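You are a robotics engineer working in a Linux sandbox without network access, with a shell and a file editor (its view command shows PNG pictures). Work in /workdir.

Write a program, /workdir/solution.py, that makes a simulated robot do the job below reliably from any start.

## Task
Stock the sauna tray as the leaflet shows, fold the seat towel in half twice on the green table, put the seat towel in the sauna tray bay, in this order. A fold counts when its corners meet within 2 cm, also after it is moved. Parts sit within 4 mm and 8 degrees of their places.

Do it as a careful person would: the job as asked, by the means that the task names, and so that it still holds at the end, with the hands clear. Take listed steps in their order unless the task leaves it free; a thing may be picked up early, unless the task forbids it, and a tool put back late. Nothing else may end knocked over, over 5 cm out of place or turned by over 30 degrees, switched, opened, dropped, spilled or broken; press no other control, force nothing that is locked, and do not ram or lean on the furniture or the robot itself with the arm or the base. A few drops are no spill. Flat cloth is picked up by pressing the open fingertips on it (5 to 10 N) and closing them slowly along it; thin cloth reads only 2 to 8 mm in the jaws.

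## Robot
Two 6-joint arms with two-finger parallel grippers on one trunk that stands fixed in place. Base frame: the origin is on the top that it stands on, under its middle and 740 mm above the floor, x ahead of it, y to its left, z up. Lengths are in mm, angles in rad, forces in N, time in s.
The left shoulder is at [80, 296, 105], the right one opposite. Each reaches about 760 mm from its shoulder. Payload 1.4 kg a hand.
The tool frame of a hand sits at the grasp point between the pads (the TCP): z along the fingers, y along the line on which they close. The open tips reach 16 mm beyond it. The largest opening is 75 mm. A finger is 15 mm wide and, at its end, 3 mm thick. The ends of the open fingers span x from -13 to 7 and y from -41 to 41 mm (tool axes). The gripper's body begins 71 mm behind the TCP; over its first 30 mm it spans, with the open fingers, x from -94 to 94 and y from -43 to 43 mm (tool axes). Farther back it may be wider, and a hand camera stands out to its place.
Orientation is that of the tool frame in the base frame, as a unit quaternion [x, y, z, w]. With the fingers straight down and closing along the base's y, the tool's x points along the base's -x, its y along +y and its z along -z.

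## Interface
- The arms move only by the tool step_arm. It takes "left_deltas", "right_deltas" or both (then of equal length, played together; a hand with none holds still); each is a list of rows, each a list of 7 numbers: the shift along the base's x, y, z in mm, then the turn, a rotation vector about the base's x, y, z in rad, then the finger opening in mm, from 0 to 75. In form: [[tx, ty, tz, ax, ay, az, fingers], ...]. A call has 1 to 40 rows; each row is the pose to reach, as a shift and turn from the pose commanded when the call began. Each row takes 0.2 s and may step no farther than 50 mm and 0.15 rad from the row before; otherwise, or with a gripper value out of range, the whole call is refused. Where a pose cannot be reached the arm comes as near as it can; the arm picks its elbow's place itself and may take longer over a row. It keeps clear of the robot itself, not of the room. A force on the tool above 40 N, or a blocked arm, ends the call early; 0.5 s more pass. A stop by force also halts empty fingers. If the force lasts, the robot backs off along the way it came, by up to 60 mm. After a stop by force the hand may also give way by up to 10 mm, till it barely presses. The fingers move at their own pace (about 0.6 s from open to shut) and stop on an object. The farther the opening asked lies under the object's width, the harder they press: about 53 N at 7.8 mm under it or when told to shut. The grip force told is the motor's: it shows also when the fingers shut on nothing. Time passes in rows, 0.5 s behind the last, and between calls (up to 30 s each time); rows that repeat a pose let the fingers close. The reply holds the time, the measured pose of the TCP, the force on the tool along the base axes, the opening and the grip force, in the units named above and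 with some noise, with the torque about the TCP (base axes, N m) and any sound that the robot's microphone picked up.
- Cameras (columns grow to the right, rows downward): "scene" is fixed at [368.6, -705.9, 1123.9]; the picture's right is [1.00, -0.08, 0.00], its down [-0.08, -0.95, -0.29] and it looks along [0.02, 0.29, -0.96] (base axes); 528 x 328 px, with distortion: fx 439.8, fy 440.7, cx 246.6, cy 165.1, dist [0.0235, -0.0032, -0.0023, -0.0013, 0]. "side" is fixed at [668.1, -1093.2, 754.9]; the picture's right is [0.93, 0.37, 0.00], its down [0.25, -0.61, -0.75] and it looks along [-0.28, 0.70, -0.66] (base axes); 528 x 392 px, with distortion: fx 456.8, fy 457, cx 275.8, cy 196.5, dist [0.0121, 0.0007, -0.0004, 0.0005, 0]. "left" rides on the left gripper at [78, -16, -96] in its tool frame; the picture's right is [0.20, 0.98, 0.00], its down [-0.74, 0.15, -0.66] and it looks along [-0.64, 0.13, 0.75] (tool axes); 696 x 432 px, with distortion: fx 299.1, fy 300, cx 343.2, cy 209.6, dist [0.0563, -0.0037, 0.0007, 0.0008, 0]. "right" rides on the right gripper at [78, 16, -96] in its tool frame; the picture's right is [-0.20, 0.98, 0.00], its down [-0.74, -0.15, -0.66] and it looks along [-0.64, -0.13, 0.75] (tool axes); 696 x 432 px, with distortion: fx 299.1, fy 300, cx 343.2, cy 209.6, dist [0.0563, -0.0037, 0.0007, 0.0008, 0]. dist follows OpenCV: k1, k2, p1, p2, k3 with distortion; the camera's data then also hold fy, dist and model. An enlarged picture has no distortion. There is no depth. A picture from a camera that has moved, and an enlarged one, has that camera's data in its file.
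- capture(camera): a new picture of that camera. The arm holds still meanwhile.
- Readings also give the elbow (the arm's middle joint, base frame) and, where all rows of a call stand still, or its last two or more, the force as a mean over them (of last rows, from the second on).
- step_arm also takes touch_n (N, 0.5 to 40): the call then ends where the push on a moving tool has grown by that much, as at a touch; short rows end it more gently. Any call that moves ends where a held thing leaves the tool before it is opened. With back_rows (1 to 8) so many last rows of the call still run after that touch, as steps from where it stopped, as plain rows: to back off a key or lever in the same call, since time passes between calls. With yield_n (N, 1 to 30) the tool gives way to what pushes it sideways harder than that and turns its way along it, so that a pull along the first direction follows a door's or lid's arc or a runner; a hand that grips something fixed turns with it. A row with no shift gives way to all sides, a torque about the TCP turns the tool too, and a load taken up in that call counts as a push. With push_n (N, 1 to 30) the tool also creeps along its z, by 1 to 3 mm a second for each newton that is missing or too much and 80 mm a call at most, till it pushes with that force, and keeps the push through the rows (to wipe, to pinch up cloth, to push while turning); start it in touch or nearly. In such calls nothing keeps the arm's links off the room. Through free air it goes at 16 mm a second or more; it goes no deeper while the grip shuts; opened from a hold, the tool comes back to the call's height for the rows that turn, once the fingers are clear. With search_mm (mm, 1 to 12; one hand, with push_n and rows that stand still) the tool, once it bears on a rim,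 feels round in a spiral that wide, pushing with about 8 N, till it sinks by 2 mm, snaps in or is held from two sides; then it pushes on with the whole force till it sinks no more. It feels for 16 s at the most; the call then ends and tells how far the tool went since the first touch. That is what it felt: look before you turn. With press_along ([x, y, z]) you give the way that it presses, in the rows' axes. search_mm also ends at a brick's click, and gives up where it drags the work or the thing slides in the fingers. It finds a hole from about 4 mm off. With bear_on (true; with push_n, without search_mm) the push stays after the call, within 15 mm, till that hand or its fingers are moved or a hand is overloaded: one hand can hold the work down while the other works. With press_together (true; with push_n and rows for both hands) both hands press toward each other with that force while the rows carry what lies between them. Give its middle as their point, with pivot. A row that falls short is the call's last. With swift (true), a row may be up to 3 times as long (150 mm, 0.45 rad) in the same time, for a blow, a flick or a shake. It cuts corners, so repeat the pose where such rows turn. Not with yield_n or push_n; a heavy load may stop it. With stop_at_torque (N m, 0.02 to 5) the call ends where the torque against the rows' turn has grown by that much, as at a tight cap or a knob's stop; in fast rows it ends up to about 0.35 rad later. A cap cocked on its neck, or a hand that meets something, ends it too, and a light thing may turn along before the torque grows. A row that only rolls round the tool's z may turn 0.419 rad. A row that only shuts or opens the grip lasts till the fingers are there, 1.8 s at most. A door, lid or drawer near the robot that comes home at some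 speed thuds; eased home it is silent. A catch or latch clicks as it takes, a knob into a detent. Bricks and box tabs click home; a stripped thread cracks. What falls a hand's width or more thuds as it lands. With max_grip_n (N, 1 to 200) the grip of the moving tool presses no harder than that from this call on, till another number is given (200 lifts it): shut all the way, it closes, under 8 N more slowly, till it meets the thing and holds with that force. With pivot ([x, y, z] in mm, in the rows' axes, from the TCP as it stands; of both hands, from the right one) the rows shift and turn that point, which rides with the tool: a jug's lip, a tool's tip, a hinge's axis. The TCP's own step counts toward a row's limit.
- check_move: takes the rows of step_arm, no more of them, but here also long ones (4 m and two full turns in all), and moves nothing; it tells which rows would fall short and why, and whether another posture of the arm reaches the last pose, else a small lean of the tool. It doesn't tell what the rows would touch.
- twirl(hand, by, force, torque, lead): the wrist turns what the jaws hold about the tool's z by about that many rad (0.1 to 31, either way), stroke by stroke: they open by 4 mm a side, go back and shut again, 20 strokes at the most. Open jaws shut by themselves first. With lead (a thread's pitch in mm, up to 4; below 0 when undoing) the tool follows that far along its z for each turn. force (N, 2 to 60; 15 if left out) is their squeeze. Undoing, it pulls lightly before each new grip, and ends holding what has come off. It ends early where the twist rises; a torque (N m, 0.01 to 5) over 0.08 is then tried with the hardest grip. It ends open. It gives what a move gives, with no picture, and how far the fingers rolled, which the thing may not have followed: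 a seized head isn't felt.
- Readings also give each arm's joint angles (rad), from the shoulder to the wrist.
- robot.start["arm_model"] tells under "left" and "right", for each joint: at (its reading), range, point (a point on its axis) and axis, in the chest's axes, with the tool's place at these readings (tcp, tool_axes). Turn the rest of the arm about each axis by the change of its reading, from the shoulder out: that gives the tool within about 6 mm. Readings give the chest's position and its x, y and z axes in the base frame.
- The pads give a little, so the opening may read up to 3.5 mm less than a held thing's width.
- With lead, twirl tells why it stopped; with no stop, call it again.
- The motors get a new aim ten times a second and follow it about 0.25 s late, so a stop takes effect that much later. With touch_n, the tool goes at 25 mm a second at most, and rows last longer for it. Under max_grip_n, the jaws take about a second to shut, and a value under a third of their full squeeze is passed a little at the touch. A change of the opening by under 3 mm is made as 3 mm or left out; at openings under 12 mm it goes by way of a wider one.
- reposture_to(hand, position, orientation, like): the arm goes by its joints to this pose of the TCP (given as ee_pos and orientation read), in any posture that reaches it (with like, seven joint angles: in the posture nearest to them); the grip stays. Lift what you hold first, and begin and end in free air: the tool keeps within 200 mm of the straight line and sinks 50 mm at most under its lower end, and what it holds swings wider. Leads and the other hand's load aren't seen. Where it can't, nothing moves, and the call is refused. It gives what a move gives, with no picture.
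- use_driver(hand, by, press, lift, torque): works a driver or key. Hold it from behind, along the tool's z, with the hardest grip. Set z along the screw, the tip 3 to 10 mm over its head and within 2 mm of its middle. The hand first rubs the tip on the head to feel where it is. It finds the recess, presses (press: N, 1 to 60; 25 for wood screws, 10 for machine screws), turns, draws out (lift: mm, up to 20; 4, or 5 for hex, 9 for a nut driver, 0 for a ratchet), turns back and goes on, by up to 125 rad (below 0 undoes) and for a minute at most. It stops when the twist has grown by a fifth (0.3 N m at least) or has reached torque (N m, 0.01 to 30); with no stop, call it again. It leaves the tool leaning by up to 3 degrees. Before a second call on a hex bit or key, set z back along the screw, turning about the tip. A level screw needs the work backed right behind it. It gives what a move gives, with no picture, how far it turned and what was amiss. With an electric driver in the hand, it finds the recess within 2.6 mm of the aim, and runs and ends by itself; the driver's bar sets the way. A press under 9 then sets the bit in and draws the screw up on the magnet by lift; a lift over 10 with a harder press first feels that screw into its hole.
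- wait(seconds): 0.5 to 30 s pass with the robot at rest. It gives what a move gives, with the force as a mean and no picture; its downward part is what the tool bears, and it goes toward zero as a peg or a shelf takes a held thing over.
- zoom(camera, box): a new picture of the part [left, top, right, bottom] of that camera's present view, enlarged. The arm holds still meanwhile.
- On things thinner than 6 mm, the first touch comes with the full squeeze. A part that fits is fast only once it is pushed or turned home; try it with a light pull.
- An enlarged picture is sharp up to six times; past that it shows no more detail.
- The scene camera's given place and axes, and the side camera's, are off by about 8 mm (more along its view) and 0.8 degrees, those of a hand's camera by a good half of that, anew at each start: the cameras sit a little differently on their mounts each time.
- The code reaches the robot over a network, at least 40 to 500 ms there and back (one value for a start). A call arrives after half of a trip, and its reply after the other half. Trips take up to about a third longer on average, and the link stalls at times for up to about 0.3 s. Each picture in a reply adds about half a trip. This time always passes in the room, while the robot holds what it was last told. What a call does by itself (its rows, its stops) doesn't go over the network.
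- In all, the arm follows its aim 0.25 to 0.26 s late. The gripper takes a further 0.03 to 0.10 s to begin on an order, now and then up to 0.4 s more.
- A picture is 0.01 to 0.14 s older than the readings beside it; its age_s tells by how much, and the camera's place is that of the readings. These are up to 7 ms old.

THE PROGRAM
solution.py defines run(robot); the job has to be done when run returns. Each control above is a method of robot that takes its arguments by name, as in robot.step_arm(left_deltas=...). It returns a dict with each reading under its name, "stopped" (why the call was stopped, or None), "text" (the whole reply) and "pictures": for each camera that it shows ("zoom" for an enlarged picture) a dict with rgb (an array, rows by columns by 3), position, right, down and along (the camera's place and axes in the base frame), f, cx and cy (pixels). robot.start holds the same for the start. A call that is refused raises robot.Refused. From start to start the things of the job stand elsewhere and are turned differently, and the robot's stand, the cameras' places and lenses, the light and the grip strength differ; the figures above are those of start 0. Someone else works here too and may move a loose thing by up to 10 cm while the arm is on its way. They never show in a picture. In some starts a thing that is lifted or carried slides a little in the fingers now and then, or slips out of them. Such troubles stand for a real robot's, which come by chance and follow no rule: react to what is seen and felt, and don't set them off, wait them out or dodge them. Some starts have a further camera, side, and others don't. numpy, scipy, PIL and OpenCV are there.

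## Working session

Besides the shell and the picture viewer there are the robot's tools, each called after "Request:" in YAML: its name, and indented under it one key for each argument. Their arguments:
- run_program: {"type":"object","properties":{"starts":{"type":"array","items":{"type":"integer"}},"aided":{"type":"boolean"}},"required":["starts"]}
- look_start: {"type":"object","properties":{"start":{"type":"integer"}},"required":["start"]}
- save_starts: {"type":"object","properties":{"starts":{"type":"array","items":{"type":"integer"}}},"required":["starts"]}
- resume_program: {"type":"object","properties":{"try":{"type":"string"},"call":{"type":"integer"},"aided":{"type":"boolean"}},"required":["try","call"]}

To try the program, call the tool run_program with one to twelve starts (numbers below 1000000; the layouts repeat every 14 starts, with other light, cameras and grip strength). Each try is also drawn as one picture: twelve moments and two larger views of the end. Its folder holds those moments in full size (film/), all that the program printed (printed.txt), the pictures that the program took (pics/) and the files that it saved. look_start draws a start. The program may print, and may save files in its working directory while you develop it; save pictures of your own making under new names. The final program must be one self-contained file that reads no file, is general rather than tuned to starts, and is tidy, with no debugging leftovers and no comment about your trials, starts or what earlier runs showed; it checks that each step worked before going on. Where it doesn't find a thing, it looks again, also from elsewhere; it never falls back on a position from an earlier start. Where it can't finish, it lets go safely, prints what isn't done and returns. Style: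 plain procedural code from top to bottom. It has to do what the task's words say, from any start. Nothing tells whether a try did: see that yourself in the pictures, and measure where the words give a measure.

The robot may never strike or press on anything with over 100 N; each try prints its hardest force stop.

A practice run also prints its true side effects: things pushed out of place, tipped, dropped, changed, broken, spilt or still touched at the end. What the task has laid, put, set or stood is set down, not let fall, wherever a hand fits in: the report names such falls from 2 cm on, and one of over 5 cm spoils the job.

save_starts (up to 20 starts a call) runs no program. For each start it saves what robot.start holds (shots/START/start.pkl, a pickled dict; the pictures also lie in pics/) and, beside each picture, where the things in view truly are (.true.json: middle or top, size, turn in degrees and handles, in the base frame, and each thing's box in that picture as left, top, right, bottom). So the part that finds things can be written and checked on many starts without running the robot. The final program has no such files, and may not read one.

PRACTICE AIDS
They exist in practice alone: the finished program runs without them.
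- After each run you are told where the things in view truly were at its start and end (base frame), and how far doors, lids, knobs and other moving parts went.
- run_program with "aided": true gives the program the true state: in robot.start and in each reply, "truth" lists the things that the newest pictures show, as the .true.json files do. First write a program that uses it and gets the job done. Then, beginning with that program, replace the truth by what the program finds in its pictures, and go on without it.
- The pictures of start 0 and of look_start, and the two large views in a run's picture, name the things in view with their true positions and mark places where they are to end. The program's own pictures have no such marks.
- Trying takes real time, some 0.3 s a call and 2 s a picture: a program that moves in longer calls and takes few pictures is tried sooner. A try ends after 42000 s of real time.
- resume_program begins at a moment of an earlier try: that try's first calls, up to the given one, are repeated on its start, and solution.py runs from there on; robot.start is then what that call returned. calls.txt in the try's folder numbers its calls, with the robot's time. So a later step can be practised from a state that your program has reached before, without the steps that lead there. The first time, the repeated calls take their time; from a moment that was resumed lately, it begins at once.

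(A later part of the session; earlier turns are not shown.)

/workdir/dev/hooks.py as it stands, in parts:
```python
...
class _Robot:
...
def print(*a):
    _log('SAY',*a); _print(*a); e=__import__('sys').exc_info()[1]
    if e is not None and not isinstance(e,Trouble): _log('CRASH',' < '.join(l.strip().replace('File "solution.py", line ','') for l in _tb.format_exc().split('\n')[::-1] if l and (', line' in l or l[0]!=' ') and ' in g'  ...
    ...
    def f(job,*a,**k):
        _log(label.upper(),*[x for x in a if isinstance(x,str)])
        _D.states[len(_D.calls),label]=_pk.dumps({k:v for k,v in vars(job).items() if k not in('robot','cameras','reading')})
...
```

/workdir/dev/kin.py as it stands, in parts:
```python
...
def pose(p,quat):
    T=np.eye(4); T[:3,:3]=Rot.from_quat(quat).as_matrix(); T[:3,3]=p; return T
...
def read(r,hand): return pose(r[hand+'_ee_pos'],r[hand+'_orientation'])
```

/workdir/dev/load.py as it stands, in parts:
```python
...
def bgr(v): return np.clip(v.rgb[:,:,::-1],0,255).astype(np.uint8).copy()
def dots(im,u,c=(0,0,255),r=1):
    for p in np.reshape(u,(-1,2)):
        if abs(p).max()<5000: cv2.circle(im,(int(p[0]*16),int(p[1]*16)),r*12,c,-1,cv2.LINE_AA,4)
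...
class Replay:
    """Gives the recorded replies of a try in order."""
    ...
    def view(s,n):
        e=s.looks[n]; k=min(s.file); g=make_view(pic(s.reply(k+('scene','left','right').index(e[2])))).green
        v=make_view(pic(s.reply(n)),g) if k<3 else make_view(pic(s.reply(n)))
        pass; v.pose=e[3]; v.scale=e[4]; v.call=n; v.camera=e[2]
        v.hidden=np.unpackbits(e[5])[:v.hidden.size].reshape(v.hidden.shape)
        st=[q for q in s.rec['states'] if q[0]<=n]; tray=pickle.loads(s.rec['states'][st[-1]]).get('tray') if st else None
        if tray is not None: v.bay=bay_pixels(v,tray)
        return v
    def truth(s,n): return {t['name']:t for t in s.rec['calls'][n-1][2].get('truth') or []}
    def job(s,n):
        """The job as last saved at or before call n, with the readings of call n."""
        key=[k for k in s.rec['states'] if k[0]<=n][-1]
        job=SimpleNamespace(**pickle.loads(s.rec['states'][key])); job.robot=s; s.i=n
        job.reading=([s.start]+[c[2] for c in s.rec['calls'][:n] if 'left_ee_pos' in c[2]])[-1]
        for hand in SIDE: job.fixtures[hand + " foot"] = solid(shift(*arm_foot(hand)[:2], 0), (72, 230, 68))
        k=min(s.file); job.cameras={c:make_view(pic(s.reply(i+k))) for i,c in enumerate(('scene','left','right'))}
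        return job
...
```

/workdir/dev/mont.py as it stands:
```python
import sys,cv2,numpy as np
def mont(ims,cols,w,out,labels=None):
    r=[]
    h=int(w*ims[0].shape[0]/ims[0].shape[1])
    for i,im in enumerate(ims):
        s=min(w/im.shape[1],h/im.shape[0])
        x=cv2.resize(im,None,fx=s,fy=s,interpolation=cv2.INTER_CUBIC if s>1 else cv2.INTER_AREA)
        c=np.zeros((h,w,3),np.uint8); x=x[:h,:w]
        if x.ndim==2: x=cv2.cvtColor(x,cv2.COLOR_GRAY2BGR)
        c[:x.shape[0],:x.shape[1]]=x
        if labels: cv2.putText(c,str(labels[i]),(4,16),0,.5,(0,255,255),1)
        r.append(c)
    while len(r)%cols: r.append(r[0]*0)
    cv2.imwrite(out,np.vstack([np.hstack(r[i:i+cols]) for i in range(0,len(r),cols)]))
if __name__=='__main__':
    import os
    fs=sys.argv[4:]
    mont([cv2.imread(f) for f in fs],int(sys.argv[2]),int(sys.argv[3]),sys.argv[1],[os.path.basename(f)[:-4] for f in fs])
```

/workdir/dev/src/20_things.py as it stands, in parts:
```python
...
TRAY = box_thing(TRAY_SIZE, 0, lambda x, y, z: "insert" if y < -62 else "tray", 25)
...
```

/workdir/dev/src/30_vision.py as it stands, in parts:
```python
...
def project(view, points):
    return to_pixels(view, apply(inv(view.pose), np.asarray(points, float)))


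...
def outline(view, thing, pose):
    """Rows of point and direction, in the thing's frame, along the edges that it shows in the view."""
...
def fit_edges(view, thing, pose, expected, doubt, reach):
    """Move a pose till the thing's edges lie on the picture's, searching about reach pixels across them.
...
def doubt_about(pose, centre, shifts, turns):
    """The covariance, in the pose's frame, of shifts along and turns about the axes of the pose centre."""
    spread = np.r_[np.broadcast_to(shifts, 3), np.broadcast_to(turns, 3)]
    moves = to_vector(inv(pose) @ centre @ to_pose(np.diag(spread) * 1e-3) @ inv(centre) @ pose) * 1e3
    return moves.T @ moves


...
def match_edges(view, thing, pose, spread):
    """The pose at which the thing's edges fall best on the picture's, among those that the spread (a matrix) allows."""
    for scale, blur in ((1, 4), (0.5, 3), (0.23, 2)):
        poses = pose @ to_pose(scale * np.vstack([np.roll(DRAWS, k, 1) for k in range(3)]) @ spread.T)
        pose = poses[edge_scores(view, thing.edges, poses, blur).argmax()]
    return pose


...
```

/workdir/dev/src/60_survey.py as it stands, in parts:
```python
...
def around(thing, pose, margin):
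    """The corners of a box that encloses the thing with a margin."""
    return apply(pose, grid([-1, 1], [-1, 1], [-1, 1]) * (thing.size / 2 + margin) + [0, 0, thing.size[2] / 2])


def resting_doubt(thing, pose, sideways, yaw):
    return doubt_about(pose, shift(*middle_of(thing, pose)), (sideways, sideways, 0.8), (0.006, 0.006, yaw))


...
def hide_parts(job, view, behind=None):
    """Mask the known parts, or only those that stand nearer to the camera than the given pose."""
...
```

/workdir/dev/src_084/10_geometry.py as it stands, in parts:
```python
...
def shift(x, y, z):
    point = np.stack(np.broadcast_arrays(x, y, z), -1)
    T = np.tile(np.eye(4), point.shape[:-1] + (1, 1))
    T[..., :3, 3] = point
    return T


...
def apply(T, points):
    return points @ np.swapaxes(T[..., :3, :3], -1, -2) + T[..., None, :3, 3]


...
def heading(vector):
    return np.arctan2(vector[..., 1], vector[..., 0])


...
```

```bash
cd /workdir; cat dev/load.py; cat dev/xlib.py; cat dev/hooks.py; sed -n 200,265p dev/src/30_vision.py; sort tmp/a0.txt tmp/a1.txt | grep -E "start(18[015679]|191)"
```

```text
import glob,pickle,sys,json,time
sys.path.insert(0,'/workdir/dev')
for _f in sorted(glob.glob('/workdir/dev/src/*.py')): exec(compile(open(_f).read(),_f,'exec'))
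from mont import mont
np.set_printoptions(precision=2,suppress=True,linewidth=170)
NAMES={'pumice stone':'pumice stone','nail brush':'nail brush','soap':'tar soap bar','sand timer':'sauna sand timer','tar bottle':'tar shampoo bottle','birch bottle':'birch scent bottle','honey bottle':'sauna honey bottle','lotion bottle':'lotion bottle'}
TRUE_TRAY=shift(502,-502,0)@turn(2,-np.pi/4)
def true_pose(t):
    return shift(*t['centre'])@turn(2,np.radians(t['yaw']))@turn(0,-np.radians(t['tilt']))@shift(0,0,-t['size'][2]/2)
def bgr(v): return np.clip(v.rgb[:,:,::-1],0,255).astype(np.uint8).copy()
def dots(im,u,c=(0,0,255),r=1):
    for p in np.reshape(u,(-1,2)):
        if abs(p).max()<5000: cv2.circle(im,(int(p[0]*16),int(p[1]*16)),r*12,c,-1,cv2.LINE_AA,4)
def pic(r): return list(r['pictures'].values())[0]
DATA=sorted(glob.glob('/workdir/runs/009_*/log.pkl'))
def truth_job(s):
    S=pickle.load(open(f'/workdir/shots/{s}/start.pkl','rb'));tr={}
    for f in glob.glob(f'/workdir/shots/{s}/**/*.true.json',recursive=True):
        d=json.load(open(f));tr.update({t['name']:t for t in (d if isinstance(d,list) else d['things'])})
    job=SimpleNamespace(reading=S,arms={},poses={},fixtures={},tray=TRUE_TRAY,rng=np.random.default_rng(0),truth=tr)
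    for h in SIDE: job.arms[h]=SimpleNamespace(errors=np.zeros(15),mount=inv(links(h,joints_now(job,h))[3])@make_view(S['pictures'][h]).pose,opening=75.)
    job.fixtures.update(trunk=solid(np.eye(4),(110,110,110),55),mast=solid(np.eye(4),(60,60,2000),30))
    for hand in SIDE: job.fixtures[hand + " foot"] = solid(shift(*arm_foot(hand)[:2], 0), (72, 230, 68))
    job.fixtures['wall']=solid(shift(332,332,-100)@turn(2,-np.pi/4)@shift(0,200,0),(4000,400,2000))
    lf=tr.get('leaflet',{'centre':[730,-230],'yaw':-45});job.leaflet=shift(*lf['centre'][:2],0)@turn(2,np.radians(lf['yaw']))@shift(0,-96.5,0)@turn(0,LEAFLET_LEAN)
    job.fixtures['leaflet']=solid(job.leaflet@shift(0,40,-30),LEAFLET.size+[0,80,30])
    job.stocked=[];job.barred=[];job.hints=[];job.load=None;job.towel=solid(shift(*tr['seat towel']['centre'][:2],0),(190,190,55),95)
    job.table=apply(shift(375,-191,0)@turn(2,-np.pi/4),np.array([[-640,-340,0],[640,-340,0],[640,340,0],[-640,340,0.]]))[:,:2]
    for n in PARTS:
        if NAMES[n] in tr: job.poses[n]=true_pose(tr[NAMES[n]])
    return job
class Replay:
    """Gives the recorded replies of a try in order."""
    class Refused(Exception): pass
    def __init__(s,folder,at=0):
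        s.folder='/workdir/runs/'+folder; s.rec=pickle.load(open(s.folder+'/rec.pkl','rb')); s.start=s.rec['start']; s.i=at
        s.files={int(f.split('/')[-1].split('_')[0]):f for f in glob.glob(s.folder+'/pics/*.png')}
        mine=[i+1 for i,c in enumerate(s.rec['calls']) if c[2]['pictures']]
        s.file=dict(zip(mine,[s.files[k] for k in sorted(s.files) if k>0][-len(mine):]))
        s.looks={e[1]:e for e in s.rec['events'] if e[0]=='look'}
    def reply(s,n):
        r=dict(s.rec['calls'][n-1][2]); r['pictures']={c:dict(p,rgb=cv2.imread(s.file[n])[:,:,::-1]) for c,p in r['pictures'].items()}
        return r
    def __getattr__(s,name):
        def call(**kw):
            s.i+=1
            if s.i>len(s.rec['calls']) or s.rec['calls'][s.i-1][0]!=name: raise EOFError((s.i,name))
            return s.reply(s.i)
        return call
    def view(s,n):
        e=s.looks[n]; k=min(s.file); g=make_view(pic(s.reply(k+('scene','left','right').index(e[2])))).green
        v=make_view(pic(s.reply(n)),g) if k<3 else make_view(pic(s.reply(n)))
        pass; v.pose=e[3]; v.scale=e[4]; v.call=n; v.camera=e[2]
        v.hidden=np.unpackbits(e[5])[:v.hidden.size].reshape(v.hidden.shape)
        st=[q for q in s.rec['states'] if q[0]<=n]; tray=pickle.loads(s.rec['states'][st[-1]]).get('tray') if st else None
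        if tray is not None: v.bay=bay_pixels(v,tray)
        return v
    def truth(s,n): return {t['name']:t for t in s.rec['calls'][n-1][2].get('truth') or []}
    def job(s,n):
        """The job as last saved at or before call n, with the readings of call n."""
        key=[k for k in s.rec['states'] if k[0]<=n][-1]
        job=SimpleNamespace(**pickle.loads(s.rec['states'][key])); job.robot=s; s.i=n
        job.reading=([s.start]+[c[2] for c in s.rec['calls'][:n] if 'left_ee_pos' in c[2]])[-1]
        for hand in SIDE: job.fixtures[hand + " foot"] = solid(shift(*arm_foot(hand)[:2], 0), (72, 230, 68))
        k=min(s.file); job.cameras={c:make_view(pic(s.reply(i+k))) for i,c in enumerate(('scene','left','right'))}
        return job
    def overlay(s,n):
        v=s.view(n); im=bgr(v)
        for e in s.rec['events']:
            if e[0]=='locate' and e[1]==n:
                th={'tray':TRAY,'leaflet':LEAFLET,**PARTS}[e[2]]
                dots(im,project(v,apply(e[3],outline(v,th,e[3])[::3,:3])),(255,255,0))
                dots(im,project(v,apply(e[5].pose,outline(v,th,e[5].pose)[:,:3])),(0,0,255))
            if e[0]=='tray' and e[1]==n: dots(im,project(v,apply(e[2],TRAY.edges[:,:3])),(0,255,0))
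        cv2.drawContours(im,cv2.findContours(v.hidden,cv2.RETR_LIST,cv2.CHAIN_APPROX_NONE)[0],-1,(255,0,255),1)
        return im
def draw_solids(im,v,job):
    for t in solids_but(job):
        P=project(v,apply(inv(t.inverse),grid([-1,1],[-1,1],[-1,1])*np.minimum(t.half,[900,900,3000])))
        if t.half[2]>500: P=project(v,apply(inv(t.inverse),grid([-1,1],[-1,1],[0,1])*[min(t.half[0],600),t.half[1],100]-[0,0,inv(t.inverse)[2,3]]))
        cv2.polylines(im,[cv2.convexHull(np.int32(np.clip(P,-3000,3000)))],True,(0,255,255),1)
    cv2.polylines(im,[np.int32(project(v,np.c_[job.table,np.zeros(len(job.table))]))],True,(255,128,0),1)
    return im


def _zoom(job,hand): look(job,hand,tool_now(job,hand)[:3,3]+grid([-55,55],[-55,55],[-25,10]))
def _aided(): return 'seat towel' in _D.truth
def _near(job,h,label):
    _zoom(job,h); t=_D.fresh.get('seat towel')
    if t:
        c=apply(inv(tool_now(job,h)),np.array(t['own_corners'])); i=np.where(norm(c,axis=1)<70)[0]
        _log(label,h,i,' | '.join(_f(x,0) for x in c[i]),'gap',gap(job,h))
def _grips(job,*a):
    if holds_cloth(job,'right'): _near(job,'right','GRIP')
_wrap('let_down',before=_grips)
_wrap('pinch',lambda r,job,p:_near(job,p.hand,'TOOK'))
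def _report(job,label,frame):
    t=_D.fresh.get('seat towel')
    if not t: return
    C=np.array(t['own_corners']); c=(C-C.mean(0))@frame[:3,:3]; c[:,2]=C[:,2]; c=c[np.argsort(c[:,2])]
    if label=='fold1':
        c=c[np.argsort(c[:,0])]; _log('STACK',label,'top-bottom near',_f((c[1]-c[0])*np.sign(c[1,2]-c[0,2]),0),'far',_f((c[3]-c[2])*np.sign(c[3,2]-c[2,2]),0))
    else: _log('STACK',label,' | '.join(_f(x,0) for x in c),'max %.0f'%norm(c[:,None,:2]-c[:,:2],axis=2).max())
def _after_inspect(r,job):
    layers=2*job.folds
    near,far=r; _log('SIDES',_f([norm(far[h].point-near[h].point) for h in SIDE]+[span(near),span(far)],0)); _report(job,'fold%d'%(layers//2),job.bench)
    if layers==4: _peek(job,at=(390,-100,0),size=130)
_wrap('inspect_fold',_after_inspect)
def _after_stow(job,*a): _peek(job,at=(540,-460,0),size=180); _report(job,'bay',job.tray)
_wrap('check_bay',before=_after_stow)
_wrap('choose_pinches',lambda r,job,e:_log('CHOSE',{p.hand:_f(p.tip.point[:2],0) for p in r}))
_wrap('nearby_tip',lambda r,*a:(_log('CLOSER'),_after_corner(r,None)))
_wrap('stretch',lambda r,job:_log('STRETCH %.0f'%(2*r)))

_persist=persist
def persist(job,step,tries): return _persist(job,step,min(tries,4))

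def _auto(robot):
    """Find the try and call that this run resumes."""
    import glob,os
    for d in sorted(glob.glob('/workdir/runs/*/rec.pkl'))[::-1]:
        name=d.split('/')[-2]
        if name[:3]<'066': break
        if not any(abs(float(l.split()[1][1:])-robot.start['t'])<40 and ' '.join('%.0f'%v for v in robot.start['right_ee_pos'])[:3] in l for l in open(d[:-7]+'log.txt') if ' step ' in l): continue
        rec=_pk.load(open(d,'rb'))
        if rec['calls'][0][0]=='old': continue
        best=min(((sum(norm(np.subtract(c[2][k],robot.start[k])) for k in ('left_ee_pos','right_ee_pos','t')),i+1) for i,c in enumerate(rec['calls']) if 'left_ee_pos' in c[2]))
        if best[0]<4:
            del rec; _print('resuming',name,best); return _resume(robot,name,best[1])
    raise SystemError('no match')

class _Cap(BaseException): pass
def _cap(*a,**k):
    if len(_D.calls)>_D.cap and not _D.capped: _D.capped=True; raise SystemError('call cap')
_D.cap=1100; _D.capped=False
_wrap('towel_outlines',before=_cap)

def _next():
    k=int(open('/workdir/tmp/k').read()); open('/workdir/tmp/k','w').write(str(k+1)); return k

def _before_pat(job,hand): _zoom(job,hand); _report(job,'prepat',job.tray)
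_wrap('pat',before=_before_pat)
_wrap('lower_corner',lambda r,job,e:_log('LOWER',_f(r[:2,3],0)))
_wrap('feel_pleat',lambda r,job,p,d:_log('PLEAT',p.hand,'%.1f'%r))


# ================= dev hooks
import pickle as _pk, time as _tm, traceback as _tb, functools as _ft
_NAMES={'pumice stone':'pumice stone','nail brush':'nail brush','soap':'tar soap bar','sand timer':'sauna sand timer','tar bottle':'tar shampoo bottle','birch bottle':'birch scent bottle','honey bottle':'sauna honey bottle','lotion bottle':'lotion bottle'}
_D=SimpleNamespace(calls=[],events=[],truth={},fresh={},job=None,t=0,lines=[],states={})
def _f(x,n=1): return ' '.join(('%%.%df'%n)%v for v in np.ravel(x))
def _log(*a):
    s='%d t%.0f '%(len(_D.calls),_D.t)+' '.join(map(str,a)); _D.lines.append(s)
def _trim():
    try:
        import ctypes; ctypes.CDLL(None).malloc_trim(0)
    except Exception: pass
class _Robot:
    def __init__(s,robot): s.robot=robot; s.start=robot.start; s.Refused=robot.Refused
    def __getattr__(s,name):
        def call(**kw):
            _trim()
            r=getattr(s.robot,name)(**kw)
            keep={k:v for k,v in r.items() if k!='pictures'}
            keep['pictures']={c:{k:v for k,v in p.items() if k!='rgb'} for c,p in (r.get('pictures') or {}).items()}
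            _D.calls.append((name,kw,keep)); _D.t=r.get('t',_D.t)
            if r.get('truth') is not None and r.get('pictures'):
                _D.fresh={t['name']:t for t in r['truth']}; _D.truth.update(_D.fresh)
            if name=='step_arm':
                opts={k:v for k,v in kw.items() if 'deltas' not in k and k!='press_along'}
                for h in SIDE:
                    if h+'_deltas' in kw:
                        _log('  step',h[0],len(kw[h+'_deltas']),'d',_f(kw[h+'_deltas'][-1][:3]),'at',_f(r[h+'_ee_pos'],0),'F',_f(r[h+'_force'],0),'gap',r[h+'_finger_gap'],r[h+'_grasp_force'],opts or '',(r['stopped'] or '')[:90])
            return r
        return call
def _name(thing): return 'tray' if thing is TRAY else 'leaflet' if thing is LEAFLET else [n for n,p in PARTS.items() if p is thing][0]
def _wrap(name,after=None,before=None):
    f=globals()[name]
    def g(*a,**k):
        if before: before(*a,**k)
        r=f(*a,**k)
        if after: after(r,*a,**k)
        return r
    globals()[name]=g
def _after_look(v,job,camera,points=None): v.call=len(_D.calls); v.camera=camera; _D.events.append(('look',v.call,camera,v.pose.copy(),v.scale,np.packbits(v.hidden)))
def _after_locate(r,view,thing,expected,doubt):
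    n=_name(thing); t=_D.fresh.get(_NAMES.get(n,'sauna tray' if n=='tray' else '')); err=''
    if t: err='err '+_f(middle_of(thing,r.pose)-t['centre'])
    d=to_vector(inv(expected)@r.pose)
    _D.events.append(('locate',view.call,n,expected,doubt,r,np.packbits(view.hidden),view.floor))
    _log('  locate',view.call,view.camera,n,'col %.2f share %.2f'%(r.colour,r.share),'moved',_f(d[:3]),'|',_f(np.degrees(d[3:])),err)
_wrap('look',_after_look); _wrap('locate',_after_locate)
_wrap('fit_edges',lambda r,view,thing,*a: setattr(_D,'share',r[2]))
def _after_fit(r,job,s,hand='right'): _log(' fit','share %.2f'%_D.share,hand,r[1],len(s),_f(np.degrees(job.arms[hand].errors[:6])),'|',_f(job.arms[hand].errors[6:12]),'tray',_f(r[0][:2,3]))
_wrap('fit_arm',_after_fit)
def _after_plan(p,job,name):
    G=p.grasp; _log('PLAN',p.name,'pocket' if p.pocket else 'relay','%.0f t%d h%d w%d'%(p.score,np.degrees(np.arctan2(-G[2,0],-G[2,2])),G[2,3],p.width))
_wrap('plan_step',_after_plan)
def _after_tray(r,job):
    _D.events.append(('tray',len(_D.calls),r)); name=job.load and job.load.name
    if name: _log(' tray',_f((r-job.tray)[:3,3]),'foot',_f((inv(r@shift(*PARTS[name].pocket,30))@load_pose(job))[:3,3]),'tilt',_f(np.degrees(to_vector(inv(r)@load_pose(job))[3:])))
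_wrap('see_tray',_after_tray)
def _before_held(job,*a,**k): _D.held=job.load.held.copy()
def _after_held(view,job,*a,**k):
    view=SimpleNamespace(call=len(_D.calls))
    name=job.load.name; pose=load_pose(job); t=_D.fresh.get(_NAMES[name]); d=to_vector(job.load.held@inv(_D.held))
    _D.events.append(('locate',view.call,name,tool_now(job,'right')@_D.held,None,SimpleNamespace(pose=pose)))
    _log('  held',view.call,name,'moved',_f(d[:3]),'|',_f(np.degrees(d[3:])),'err',_f(middle_of(PARTS[name],pose)-t['centre']) if t else '')
_wrap('see_load',_after_held,_before_held)
_D.tip=None
def _before_tip(job,seat,side): _D.tip=job.tray@seat; _D.trace=[]; _D.held0=job.load.held.copy()
def _after_tip(r,job,seat,side):
    _log('TIP',job.load.name,_f(side[:2]),'depth %.1f'%r,'dz %.1f'%((load_pose(job)-tool_now(job,'right')@_D.held0)[2,3]),'|'.join(_D.trace[-4:])); _D.tip=None
_wrap('tip_in',_after_tip,_before_tip)
def _after_play(r,job,*a,**k):
    if _D.tip is not None and job.load: _D.trace.append(_f((inv(_D.tip)@load_pose(job))[:3,3]*[1,1,-1]+[0,0,25],0)+' F%.0f'%job.reading['right_force'][2]+('*' if r else ''))
_wrap('play',_after_play)
_wrap('seat_merits',lambda r,job,name,tray:_log('seated',name,_f(r,2)))
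_print=print
def print(*a):
    _log('SAY',*a); _print(*a); e=__import__('sys').exc_info()[1]
    if e is not None and not isinstance(e,Trouble): _log('CRASH',' < '.join(l.strip().replace('File "solution.py", line ','') for l in _tb.format_exc().split('\n')[::-1] if l and (', line' in l or l[0]!=' ') and ' in g' not in l))
def _snap(label):
    def f(job,*a,**k):
        _log(label.upper(),*[x for x in a if isinstance(x,str)])
        _D.states[len(_D.calls),label]=_pk.dumps({k:v for k,v in vars(job).items() if k not in('robot','cameras','reading')})
    return f
for _n in ('survey','calibrate','stock','look_over','take','set_down','insert','let_go','find_parts','recover'): _wrap(_n,before=_snap(_n))
_wrap('match_arms',lambda r,job,s:_log('match',r,_f(np.degrees(job.arms['left'].errors[:6])),'|',_f(job.arms['left'].errors[6:12])))
def _towel():
    t=_D.fresh.get('seat towel')
    return 'TRUE '+' | '.join(_f(c,0) for c in t['own_corners'])+' open %s'%t.get('lies_open') if t and 'own_corners' in t else ''
def _after_outline(edge,job,views,*a):
    hand=' '.join('%s%d'%(v.camera[0],v.call) for v in views)
    _D.events.append(('outline',len(_D.calls),edge)); _log(' outline',hand,len(edge),_towel())
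_wrap('towel_outline',_after_outline)
def _after_corner(c,edge,*a):
    _D.events.append(('corner',len(_D.calls),c)); t=_D.fresh.get('seat towel'); err=''
    if t and 'own_corners' in t:
        d=c.point-np.array(t['own_corners']); i=norm(d,axis=1).argmin(); err='true#%d err %s'%(i,_f(d[i]))
    _log(' corner',_f(c.point[:2],0),'square' if c.square else 'BLUNT','%.0f'%np.degrees(np.arccos(c.edges[0]@c.edges[1])),'runs',c.runs,err)
_wrap('farthest',_after_corner); _wrap('tips_of',lambda r,e:[_after_corner(c,e) for c in r[:6]])
def _peek(job,label='',at=(290,-20,0),size=330):
    look(job,'scene',grid([at[0]-size,at[0]+size],[at[1]-size,at[1]+size],[0])); _log('PEEK',label,_towel())
for _n in ('pinch','release','take_tip','place_frames','spread','stretch','lay_out','let_down','first_fold','second_fold','smooth_fold','inspect_fold','stow','fold_towel','prepare_desk','free_hands'):
    if _n in globals(): _wrap(_n,before=_snap(_n))
_wrap('pinch',lambda r,job,p:_log('PINCHED',p.hand,gap(job,p.hand),_f((tool_now(job,p.hand)-p.poses[-1])[:3,3]),'yaw %.0f'%np.degrees(heading(p.poses[-1][:3,1])-np.pi/2),'lean %.0f'%np.degrees(np.arccos(min(1,-p.poses[-1][2,2])))))
_wrap('find_mount',lambda r,job,h:_log('MOUNT',h,'share %.2f'%_D.share,_f(job.arms[h].mount[:3,3])))
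_wrap('begin',lambda job,robot: setattr(_D,'job',job))
def _resume(robot,folder,n):
    rec=_pk.load(open('/workdir/runs/'+folder+'/rec.pkl','rb'))
    key=[k for k in rec['states'] if k[0]<=n][-1]
    job=SimpleNamespace(**_pk.loads(rec['states'][key])); job.robot=robot; _D.job=job
    _D.calls+=[('old',{},{'pictures':{}})]*n; _D.states[n,'resume']=rec['states'][key]
    job.cameras={c:make_view(robot.capture(camera=c)['pictures'][c]) for c in ('scene','left','right')}
    import glob
    for i,c in enumerate(job.cameras):
        p=dict(rec['calls'][i][2]['pictures'][c],rgb=cv2.imread(glob.glob('/workdir/runs/%s/pics/%03d_%s.png'%(folder,i+1,c))[0])[:,:,::-1]); job.cameras[c].green=make_view(p).green
    job.reading=robot.wait(seconds=0.5)
    for h in SIDE: job.arms[h].opening=0 if job.reading[h+'_grasp_force']>10 else min(75,job.reading[h+'_finger_gap'])
    return job
_run0=run
def run(robot):
    t0=_tm.process_time()
    try: globals().get("_main",_run0)(_Robot(robot))
    except Exception:
        _log('CRASH',' < '.join(l.strip().replace('File "solution.py", line ','') for l in _tb.format_exc().split('\n')[::-1] if l and (', line' in l or l[0]!=' ') and ' in g' not in l)); _print(_tb.format_exc().strip().split('\n')[-1])
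    _log('END cpu %.0f rss %d'%(_tm.process_time()-t0,__import__('resource').getrusage(0).ru_maxrss/1024),len(_D.job.stocked)); _print(_D.lines[-1])
    open('log.txt','w').write('\n'.join(_D.lines)+'\n')
    _pk.dump({'start':{k:v for k,v in robot.start.items() if k!='pictures'},'calls':_D.calls,'events':_D.events,'states':_D.states},open('rec.pkl','wb'))
    found = sample(field, project(view, apply(poses, edges[:, :3])))
    return (found[..., 0] @ np.cos(angle) + found[..., 1] @ np.sin(angle)) / len(edges)


def fit_edges(view, thing, pose, expected, doubt, reach):
    """Move a pose till the thing's edges lie on the picture's, searching about reach pixels across them.

    Gives the pose, the information that the picture holds about it, and the share of the edges
    in sight that was found.
    """
    length = 2 if thing.edges is not None else np.clip(3 * view.scale, 2, 7)
    for width in np.geomspace(reach, 1, 10):
        edges = outline(view, thing, pose)
        pixels, along, across = edge_pixels(view, edges, pose)
        steps = np.arange(-2.5 * width - 1.5, 2.5 * width + 1.6, 0.5)
        lines = pixels[:, None] + across[:, None] * steps[:, None]
        profile = np.mean([sample(view.rgb, lines + k * along[:, None]) for k in np.linspace(-length, length, 7)], 0)
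        change, grey = profile[:, 2:] - profile[:, :-2], unit(profile[:, 1:-1] + 8)
        lighter = (change * grey).sum(2, keepdims=True)
        slope = np.hypot(lighter[..., 0], 2 * norm(change - lighter * grey, axis=2)) / np.sqrt(profile.mean((1, 2)) + 10)[:, None]
        before, middle, after = slope[:, :-2], slope[:, 1:-1], slope[:, 2:]
        peaks = (middle >= before) * (middle >= after) * np.sqrt(middle) * np.exp(-0.5 * (steps[2:-2] / width) ** 2)
        best = np.arange(len(edges)), peaks.argmax(1)
        bend = np.minimum(before[best] - 2 * middle[best] + after[best], -1e-6)
        offset = steps[2:-2][best[1]] + np.clip(0.25 * (before[best] - after[best]) / bend, -0.5, 0.5)
        seen = in_sight(view, lines[:, [0, -1]]).all(1)
        weight = seen * (peaks[best] > 0) * np.minimum(middle[best] / 0.7, 1) ** 2 / (1 + (1.5 * offset / width) ** 2)
        nudged = project(view, apply(pose @ to_pose(np.eye(6) * 1e-4), edges[:, :3]))
        jacobian = ((nudged - pixels) * across).sum(-1).T / 1e-4
        trust = (1 if thing.edges is not None else 0.25 / (1 + (0.5 * view.scale) ** 2)) / width
        information = trust * jacobian.T @ (jacobian * weight[:, None])
        pull = trust * jacobian.T @ (weight * offset) - inv(doubt) @ to_vector(inv(expected) @ pose)
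        pose = pose @ to_pose(np.linalg.solve(information + inv(doubt), pull))
    return pose, information, weight.sum() / max(seen.sum(), 20)


def doubt_about(pose, centre, shifts, turns):
    """The covariance, in the pose's frame, of shifts along and turns about the axes of the pose centre."""
    spread = np.r_[np.broadcast_to(shifts, 3), np.broadcast_to(turns, 3)]
    moves = to_vector(inv(pose) @ centre @ to_pose(np.diag(spread) * 1e-3) @ inv(centre) @ pose) * 1e3
    return moves.T @ moves


DRAWS = np.vstack([np.zeros(6), np.random.default_rng(0).normal(size=(399, 6))])


def match_edges(view, thing, pose, spread):
    """The pose at which the thing's edges fall best on the picture's, among those that the spread (a matrix) allows."""
    for scale, blur in ((1, 4), (0.5, 3), (0.23, 2)):
        poses = pose @ to_pose(scale * np.vstack([np.roll(DRAWS, k, 1) for k in range(3)]) @ spread.T)
        pose = poses[edge_scores(view, thing.edges, poses, blur).argmax()]
    return pose


def locate(view, thing, expected, doubt):
    """Find a thing near its expected pose; doubt is that pose's covariance in its own frame."""
    pose, spread = expected, np.linalg.cholesky(doubt + 1e-10 * np.eye(6))
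    for scale in (1.4, 0.7, 0.35, 0.2):
        poses = pose @ to_pose(scale * np.roll(DRAWS, int(scale * 10), 1) @ spread.T)
        cost = (to_vector(inv(expected) @ poses) @ inv(spread).T) ** 2
        pose = poses[(colour_scores(view, thing, poses) - 0.004 * cost.sum(1)).argmax()]
    if thing.edges is not None:
        pose = match_edges(view, thing, pose, 0.3 * spread)
    pose, information, share = fit_edges(view, thing, pose, expected, doubt + 1e-10 * np.eye(6), 4)
    return SimpleNamespace(pose=pose, information=information, share=share,
                           colour=colour_scores(view, thing, pose[None])[0])
start180 | pumi ... T.. Tt. | nail T.. T.. T.. | sand T.. T.. T.. | loti T.. T.. T..
start181 | pumi T.. T.. T.. | nail T.. T.. T.. | sand T.. T.. T.. | loti T.. T.. T..
```

```bash
cd /workdir; kill -- -$(cat /tmp/bash_jobs.1000/e009da1a780c/pid); grep -n "view.scale > 0.9" dev/src/*.py; grep -n "locate.*scene tray\|not to be seen" runs/084_*/log.txt runs/083_*/log.txt | cut -c1-170
```

```text
dev/src/30_vision.py:109:        if name in ROUGH and view.scale > 0.9:
dev/src/30_vision.py:125:        if name in ROUGH and view.scale > 0.9:
runs/084_start180/log.txt:9:12 t11   locate 12 scene tray col 0.87 share 0.96 moved -7.4 3.6 9.0 | 0.5 -0.4 -0.1 
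runs/084_start180/log.txt:319:62 t84   locate 62 scene tray col 0.87 share 0.96 moved -4.1 2.0 0.6 | 0.1 0.0 -0.2 
runs/084_start180/log.txt:689:154 t156   locate 154 scene tray col 0.87 share 0.96 moved -4.1 2.0 0.5 | 0.1 0.0 -0.2 
runs/084_start180/log.txt:1224:286 t251 SAY Trying again: the pumice stone is not to be seen.
runs/084_start180/log.txt:1228:290 t257   locate 290 scene tray col 0.87 share 0.96 moved -4.1 2.0 0.6 | 0.1 0.0 -0.2 
runs/084_start180/log.txt:1373:338 t296   locate 338 scene tray col 0.87 share 0.96 moved -4.1 2.0 0.5 | 0.1 0.0 -0.2 
runs/084_start180/log.txt:1824:451 t377   locate 451 scene tray col 0.87 share 0.96 moved -4.1 2.0 0.5 | 0.1 0.0 -0.2 
runs/084_start180/log.txt:2160:536 t442   locate 536 scene tray col 0.87 share 0.96 moved -4.1 2.0 0.5 | 0.1 0.0 -0.2 
runs/084_start181/log.txt:8:11 t13   locate 11 scene tray col 0.91 share 0.88 moved -0.7 5.0 6.8 | 0.2 -0.2 0.1 
runs/084_start181/log.txt:508:218 t442   locate 218 scene tray col 0.84 share 0.88 moved -1.6 2.6 0.3 | -0.2 -0.2 -0.6 
runs/084_start181/log.txt:913:490 t1020   locate 490 scene tray col 0.77 share 0.89 moved 7.5 9.2 0.5 | -0.3 -0.4 -0.7 
runs/084_start185/log.txt:8:11 t9   locate 11 scene tray col 0.95 share 0.94 moved -12.7 -2.2 9.9 | 0.2 0.5 0.8 
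runs/084_start185/log.txt:927:507 t865   locate 507 scene tray col 0.81 share 0.97 moved -1.8 6.5 1.0 | -0.1 0.0 0.8 
runs/084_start186/log.txt:9:12 t12   locate 12 scene tray col 0.88 share 0.77 moved 16.1 -19.9 15.7 | -0.2 0.9 0.3 
runs/084_start186/log.txt:364:62 t99   locate 62 scene tray col 0.88 share 0.89 moved 11.7 -14.1 10.3 | 0.5 -0.6 -0.1 
runs/084_start186/log.txt:571:189 t288   locate 189 scene tray col 0.81 share 0.86 moved 12.0 -9.8 10.3 | 0.5 -0.6 -0.1 
runs/084_start186/log.txt:615:211 t311   locate 211 scene tray col 0.81 share 0.86 moved 12.0 -9.8 10.3 | 0.5 -0.6 -0.1 
runs/084_start186/log.txt:660:234 t335   locate 234 scene tray col 0.81 share 0.86 moved 12.0 -9.8 10.3 | 0.5 -0.6 -0.1 
runs/084_start186/log.txt:705:257 t359   locate 257 scene tray col 0.81 share 0.86 moved 12.0 -9.8 10.4 | 0.5 -0.6 -0.1 
runs/084_start186/log.txt:1190:590 t930   locate 590 scene tray col 0.66 share 0.37 moved 1.9 5.8 5.3 | -0.1 0.5 3.4 
runs/084_start186/log.txt:1191:590 t930 SAY Trying again: the tray is not to be seen.
runs/084_start186/log.txt:1213:596 t932   locate 596 scene tray col 0.67 share 0.37 moved 1.6 6.1 4.7 | -0.0 0.5 3.4 
runs/084_start186/log.txt:1214:596 t932 SAY Trying again: the tray is not to be seen.
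runs/084_start186/log.txt:1235:601 t932   locate 601 scene tray col 0.66 share 0.36 moved 2.5 5.5 5.8 | -0.1 0.6 3.4 
runs/084_start186/log.txt:1236:601 t932 SAY Trying again: the tray is not to be seen.
runs/084_start186/log.txt:1257:606 t932   locate 606 scene tray col 0.67 share 0.37 moved 1.8 6.0 5.0 | -0.0 0.5 3.4 
runs/084_start186/log.txt:1267:606 t932 SAY Stopped because the tray is not to be seen. Not done: the towel is not laid in the bay.
runs/084_start187/log.txt:8:11 t10   locate 11 scene tray col 0.95 share 0.89 moved 1.6 6.3 -9.1 | -0.4 -0.2 1.5 
runs/084_start187/log.txt:1030:558 t1033 SAY Trying again: the towel is not to be seen.
runs/084_start187/log.txt:1493:841 t1606 SAY Trying again: the towel is not to be seen.
runs/084_start187/log.txt:1791:1027 t1956   locate 1027 scene tray col 0.83 share 0.93 moved 7.8 9.9 1.1 | 0.5 -0.0 -0.3 
runs/084_start189/log.txt:8:11 t11   locate 11 scene tray col 0.96 share 0.94 moved -0.8 8.9 -8.6 | -0.1 -0.2 -0.3 
runs/084_start189/log.txt:861:437 t816   locate 437 scene tray col 0.80 share 0.94 moved 9.5 9.8 0.4 | -0.0 -0.3 0.2 
runs/084_start189/log.txt:1925:1084 t2194 SAY Trying again: the towel is not to be seen.
runs/084_start191/log.txt:9:12 t14   locate 12 scene tray col 0.87 share 0.91 moved -8.0 1.6 14.0 | -0.1 0.3 -0.0 
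runs/084_start191/log.txt:433:159 t279   locate 159 scene tray col 0.86 share 0.90 moved 6.4 6.2 0.5 | -0.0 -0.1 -0.9 
runs/084_start191/log.txt:648:256 t483   locate 256 scene tray col 0.80 share 0.91 moved -9.6 15.3 0.4 | 0.0 -0.0 -0.9 
runs/084_start191/log.txt:1270:413 t646 SAY Trying again: the tar bottle is not to be seen.
runs/084_start191/log.txt:1273:416 t653   locate 416 scene tray col 0.80 share 0.91 moved 1.0 4.5 0.6 | -0.0 -0.1 -0.9 
runs/084_start191/log.txt:1708:530 t779 SAY Trying again: the tar bottle is not to be seen.
runs/084_start191/log.txt:1711:533 t785   locate 533 scene tray col 0.80 share 0.91 moved 1.0 4.5 0.5 | -0.0 -0.1 -0.9 
runs/084_start191/log.txt:2228:888 t1541   locate 888 scene tray col 0.70 share 0.87 moved -1.4 -4.2 5.9 | 1.0 -0.8 -1.3 
runs/084_start191/log.txt:2435:1008 t1808 SAY Trying again: the towel is not to be seen.
runs/083_start174/log.txt:9:12 t11   locate 12 scene tray col 0.96 share 0.92 moved -1.6 1.8 9.8 | 0.2 -0.2 -0.3 
runs/083_start174/log.txt:456:180 t310   locate 180 scene tray col 0.91 share 0.92 moved -7.7 -2.6 0.6 | -0.2 0.0 -0.0 
runs/083_start174/log.txt:616:281 t465   locate 281 scene tray col 0.87 share 0.94 moved 2.9 7.9 1.0 | -0.2 0.0 0.0 
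runs/083_start174/log.txt:660:306 t488   locate 306 scene tray col 0.87 share 0.94 moved 2.9 7.9 1.0 | -0.2 0.0 0.0 
runs/083_start174/log.txt:1065:573 t943   locate 573 scene tray col 0.84 share 0.96 moved -0.4 1.4 0.8 | -0.2 -0.1 -0.0 
runs/083_start176/log.txt:9:12 t12   locate 12 scene tray col 0.90 share 0.86 moved -2.7 0.5 0.9 | -0.4 0.2 -0.2 
runs/083_start176/log.txt:386:117 t181   locate 117 scene tray col 0.89 share 0.85 moved -2.9 0.6 0.3 | -0.0 -0.0 -0.4 
runs/083_start176/log.txt:618:287 t469   locate 287 scene tray col 0.80 share 0.80 moved 3.7 -0.4 2.2 | -0.2 0.1 -0.2 
runs/083_start178/log.txt:8:11 t9   locate 11 scene tray col 0.94 share 0.93 moved -5.1 5.9 6.1 | 0.3 -0.1 -0.3 
runs/083_start178/log.txt:849:446 t752   locate 446 scene tray col 0.81 share 0.70 moved -6.6 5.2 9.0 | 1.5 1.6 0.0 
runs/083_start179/log.txt:8:11 t11   locate 11 scene tray col 0.88 share 0.94 moved -4.0 -2.7 -5.8 | -0.5 -0.2 -0.6 
runs/083_start179/log.txt:355:64 t100   locate 64 scene tray col 0.88 share 0.95 moved -6.0 -1.9 -0.4 | -0.1 -0.1 -0.5 
runs/083_start179/log.txt:810:232 t350   locate 232 scene tray col 0.84 share 0.95 moved -6.1 -2.0 -0.1 | -0.1 -0.1 -0.5 
runs/083_start179/log.txt:1350:592 t1017   locate 592 scene tray col 0.69 share 0.64 moved -11.9 -8.1 1.8 | -0.4 0.3 -0.5 
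runs/083_start182/log.txt:8:11 t9   locate 11 scene tray col 0.96 share 0.89 moved -0.6 2.0 2.5 | -0.2 0.1 -0.2 
runs/083_start182/log.txt:442:170 t253   locate 170 scene tray col 0.90 share 0.89 moved -1.1 2.5 0.6 | -0.0 0.1 -0.3 
runs/083_start183/log.txt:8:11 t10   locate 11 scene tray col 0.96 share 0.93 moved -0.4 3.7 0.9 | -0.5 -0.3 0.2 
runs/083_start183/log.txt:546:244 t409   locate 244 scene tray col 0.85 share 0.93 moved -1.6 0.2 1.1 | -0.2 -0.0 -0.3 
runs/083_start183/log.txt:926:498 t864   locate 498 scene tray col 0.81 share 0.94 moved 9.1 10.9 0.7 | 0.0 -0.2 -0.4 
runs/083_start184/log.txt:8:11 t11   locate 11 scene tray col 0.92 share 0.90 moved -3.9 4.2 -17.5 | 0.1 -0.1 -0.9 
runs/083_start184/log.txt:327:98 t177   locate 98 scene tray col 0.90 share 0.90 moved -0.6 -2.1 -0.6 | 0.1 -0.0 -0.4 
runs/083_start184/log.txt:411:150 t264   locate 150 scene tray col 0.88 share 0.91 moved 6.3 8.7 -0.5 | 0.1 -0.1 -0.4 
runs/083_start184/log.txt:944:510 t982   locate 510 scene tray col 0.77 share 0.93 moved 4.0 2.9 0.2 | -0.2 -0.0 -0.4 
```

```bash
cd /workdir; sed -i 's/view.scale > 0.9/view.scale > 0.7/' dev/src/30_vision.py; cat > dev/t155.py <<'EOF'
exec(open('/workdir/dev/load.py').read())
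for d in sorted(glob.glob('/workdir/runs/08[3-4]_*/rec.pkl'))[int(sys.argv[1])::2]:
    run=d.split('/')[3]; R=Replay(run); last=None
    ev=[e for e in R.rec['events'] if e[0]=='locate' and e[2]=='tray' and R.looks[e[1]][2]=='scene' and e[1]>30]
    for e in ev[:1]+ev[1:][-1:]:
        n=e[1]; job=R.job(n); v=hide_parts(job,R.view(n)); out=[]
        for dx,dy in [(0,0),(8,0),(15,0),(0,15),(30,0),(0,30),(0,60),(64,0)]:
            p=job.tray@shift(dx,dy,0); f=fit_edges(v,TRAY,p,p,resting_doubt(TRAY,p,3,0.01),4); out.append('%.2f(%.0f)'%(f[2],norm((f[0]-job.tray)[:3,3])))
        p=e[3]; doubt=doubt_about(p, v.pose, 6, 0.012) + resting_doubt(TRAY, p, 12, 0.08)
        g=fit_edges(v,TRAY,match_edges(v,TRAY,p,np.linalg.cholesky(doubt)),p,doubt,4)
        dev=lambda q:norm(around(TRAY,q,0)-around(TRAY,job.tray,0),axis=1).max()
        print(run[9:],n,'old %.2f dev %.0f'%(e[5].share,dev(e[5].pose)),'edges %.2f dev %.0f'%(g[2],dev(g[0])),'|',*out,flush=True)
EOF
python dev/t155.py 0 > tmp/a0.txt 2>&1 & python dev/t155.py 1 > tmp/a1.txt 2>&1; wait; sort tmp/a0.txt tmp/a1.txt
```

```text
174 180 old 0.92 dev 1 edges 0.92 dev 1 | 0.92(0) 0.92(0) 0.51(7) 0.41(14) 0.34(29) 0.38(35) 0.37(65) 0.30(61)
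174 573 old 0.96 dev 2 edges 0.96 dev 2 | 0.95(0) 0.51(0) 0.65(7) 0.69(7) 0.37(29) 0.41(29) 0.36(64) 0.28(65)
176 117 old 0.85 dev 1 edges 0.85 dev 1 | 0.85(0) 0.79(0) 0.38(14) 0.39(17) 0.33(29) 0.35(26) 0.30(64) 0.23(65)
176 287 old 0.80 dev 4 edges 0.80 dev 4 | 0.80(1) 0.57(3) 0.50(9) 0.42(19) 0.31(28) 0.43(27) 0.30(61) 0.24(66)
178 446 old 0.70 dev 17 edges 0.40 dev 12 | 0.94(3) 0.94(3) 0.64(9) 0.75(6) 0.37(28) 0.45(27) 0.36(57) 0.29(63)
179 592 old 0.64 dev 4 edges 0.33 dev 13 | 0.58(1) 0.70(8) 0.70(8) 0.56(8) 0.19(29) 0.38(35) 0.31(59) 0.13(64)
179 64 old 0.95 dev 1 edges 0.95 dev 1 | 0.95(0) 0.95(0) 0.45(14) 0.57(12) 0.37(29) 0.40(26) 0.31(61) 0.29(59)
180 536 old 0.96 dev 1 edges 0.96 dev 1 | 0.96(0) 0.96(0) 0.52(8) 0.55(14) 0.39(28) 0.46(25) 0.36(63) 0.31(60)
180 62 old 0.96 dev 1 edges 0.96 dev 1 | 0.96(0) 0.96(0) 0.57(8) 0.54(13) 0.39(30) 0.45(26) 0.34(61) 0.32(60)
181 218 old 0.88 dev 2 edges 0.88 dev 2 | 0.88(0) 0.88(0) 0.49(7) 0.55(5) 0.31(26) 0.37(28) 0.36(62) 0.26(62)
181 490 old 0.89 dev 3 edges 0.89 dev 3 | 0.89(0) 0.89(0) 0.61(7) 0.69(7) 0.35(25) 0.41(28) 0.36(63) 0.27(61)
182 170 old 0.89 dev 1 edges 0.89 dev 1 | 0.89(0) 0.89(0) 0.48(7) 0.53(7) 0.31(29) 0.37(35) 0.41(62) 0.25(63)
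183 244 old 0.93 dev 2 edges 0.93 dev 2 | 0.93(0) 0.93(0) 0.54(7) 0.60(7) 0.32(27) 0.42(36) 0.38(52) 0.28(62)
183 498 old 0.94 dev 1 edges 0.94 dev 1 | 0.93(0) 0.50(0) 0.63(7) 0.70(7) 0.34(26) 0.45(37) 0.38(56) 0.27(63)
184 510 old 0.93 dev 1 edges 0.94 dev 1 | 0.93(0) 0.93(0) 0.61(7) 0.68(6) 0.32(27) 0.39(33) 0.45(61) 0.25(65)
184 98 old 0.90 dev 1 edges 0.90 dev 1 | 0.90(0) 0.90(0) 0.47(7) 0.39(10) 0.32(27) 0.34(27) 0.41(58) 0.27(61)
185 507 old 0.97 dev 2 edges 0.86 dev 3 | 0.96(0) 0.96(0) 0.66(7) 0.68(7) 0.39(24) 0.40(35) 0.41(56) 0.29(61)
186 606 old 0.37 dev 22 edges 0.84 dev 40 | 0.49(3) 0.43(10) 0.51(12) 0.39(16) 0.32(28) 0.27(31) 0.22(71) 0.16(66)
186 62 old 0.89 dev 17 edges 0.89 dev 17 | 0.78(3) 0.79(3) 0.44(16) 0.45(13) 0.39(29) 0.33(27) 0.30(68) 0.22(61)
187 1027 old 0.93 dev 3 edges 0.93 dev 3 | 0.92(1) 0.92(1) 0.61(7) 0.72(7) 0.32(28) 0.39(33) 0.44(56) 0.25(63)
189 437 old 0.94 dev 1 edges 0.94 dev 1 | 0.94(0) 0.94(0) 0.63(7) 0.75(7) 0.36(26) 0.47(35) 0.37(62) 0.28(62)
191 159 old 0.90 dev 1 edges 0.90 dev 1 | 0.90(0) 0.45(7) 0.40(15) 0.41(11) 0.30(31) 0.35(35) 0.30(57) 0.24(61)
191 888 old 0.87 dev 11 edges 0.78 dev 24 | 0.80(4) 0.62(6) 0.48(12) 0.92(7) 0.30(30) 0.48(35) 0.41(59) 0.15(66)
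```

```bash
cd /workdir; cat dev/ov2.py; cat > dev/t156.py <<'EOF'
exec(open('/workdir/dev/load.py').read())
ims=[]
for run,n in [('084_start186',12),('084_start186',62),('084_start186',606),('083_start179',592),('084_start191',888),('083_start178',446)]:
    R=Replay(run); v=R.view(n); im=bgr(v); e=[e for e in R.rec['events'] if e[0]=='locate' and e[1]==n][0]
    dots(im,project(v,apply(e[5].pose,outline(v,TRAY,e[5].pose)[:,:3])),(0,0,255))
    job=R.job(n)
    if job.tray is not None: dots(im,project(v,apply(job.tray,outline(v,TRAY,job.tray)[:,:3])),(255,255,0)); print(run,n,job.tray[:3,3],np.degrees(heading(job.tray[:3,0])))
    print('  fit',e[5].pose[:3,3],np.degrees(heading(e[5].pose[:3,0])),[(k,t.get('centre'),t.get('yaw')) for k,t in R.truth(n).items() if 'tray' in k])
    ims.append(im)
cv2.imwrite('/workdir/tmp/m.png',np.vstack([np.hstack([cv2.resize(i,(660,500)) for i in ims[k:k+3]]) for k in (0,3)]))
EOF
python dev/t156.py
```

```text
# ov2.py cols width RUN:n,n ...
exec(open('/workdir/dev/load.py').read())
ims=[];labs=[]
for a in sys.argv[3:]:
    name,ns=a.split(':'); R=Replay(name)
    for n in map(int,ns.split(',')): ims.append(R.overlay(n)); labs.append(name[9:]+' %d'%n)
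mont(ims,int(sys.argv[1]),int(sys.argv[2]),'/workdir/tmp/m.png',labs)
  fit [ 504.13 -496.75   15.66] -44.750474591347796 [('sauna tray bay', None, -45.0)]
084_start186 62 [ 505.5 -505.6    0. ] -44.72576991372963
  fit [ 508.5  -514.72   10.29] -45.09722363648692 [('sauna tray bay', None, -45.0)]
084_start186 606 [ 508.56 -514.64    0.  ] -45.11140061661804
  fit [ 516.16 -510.4     4.97] -41.57363332871676 [('sauna tray bay', None, -45.0)]
083_start179 592 [ 508.24 -495.17    0.  ] -45.49877355725077
  fit [ 508.24 -495.17    1.81] -45.49877355725077 [('sauna tray bay', None, -45.0)]
084_start191 888 [ 501.32 -507.68    0.  ] -46.30331515968815
  fit [ 501.32 -507.68    5.91] -46.30331515968815 [('sauna tray bay', None, -45.0)]
083_start178 446 [ 504.09 -498.37    0.  ] -44.96985719399771
  fit [ 504.09 -498.37    9.04] -44.96985719399771 [('sauna tray bay', None, -45.0)]
```

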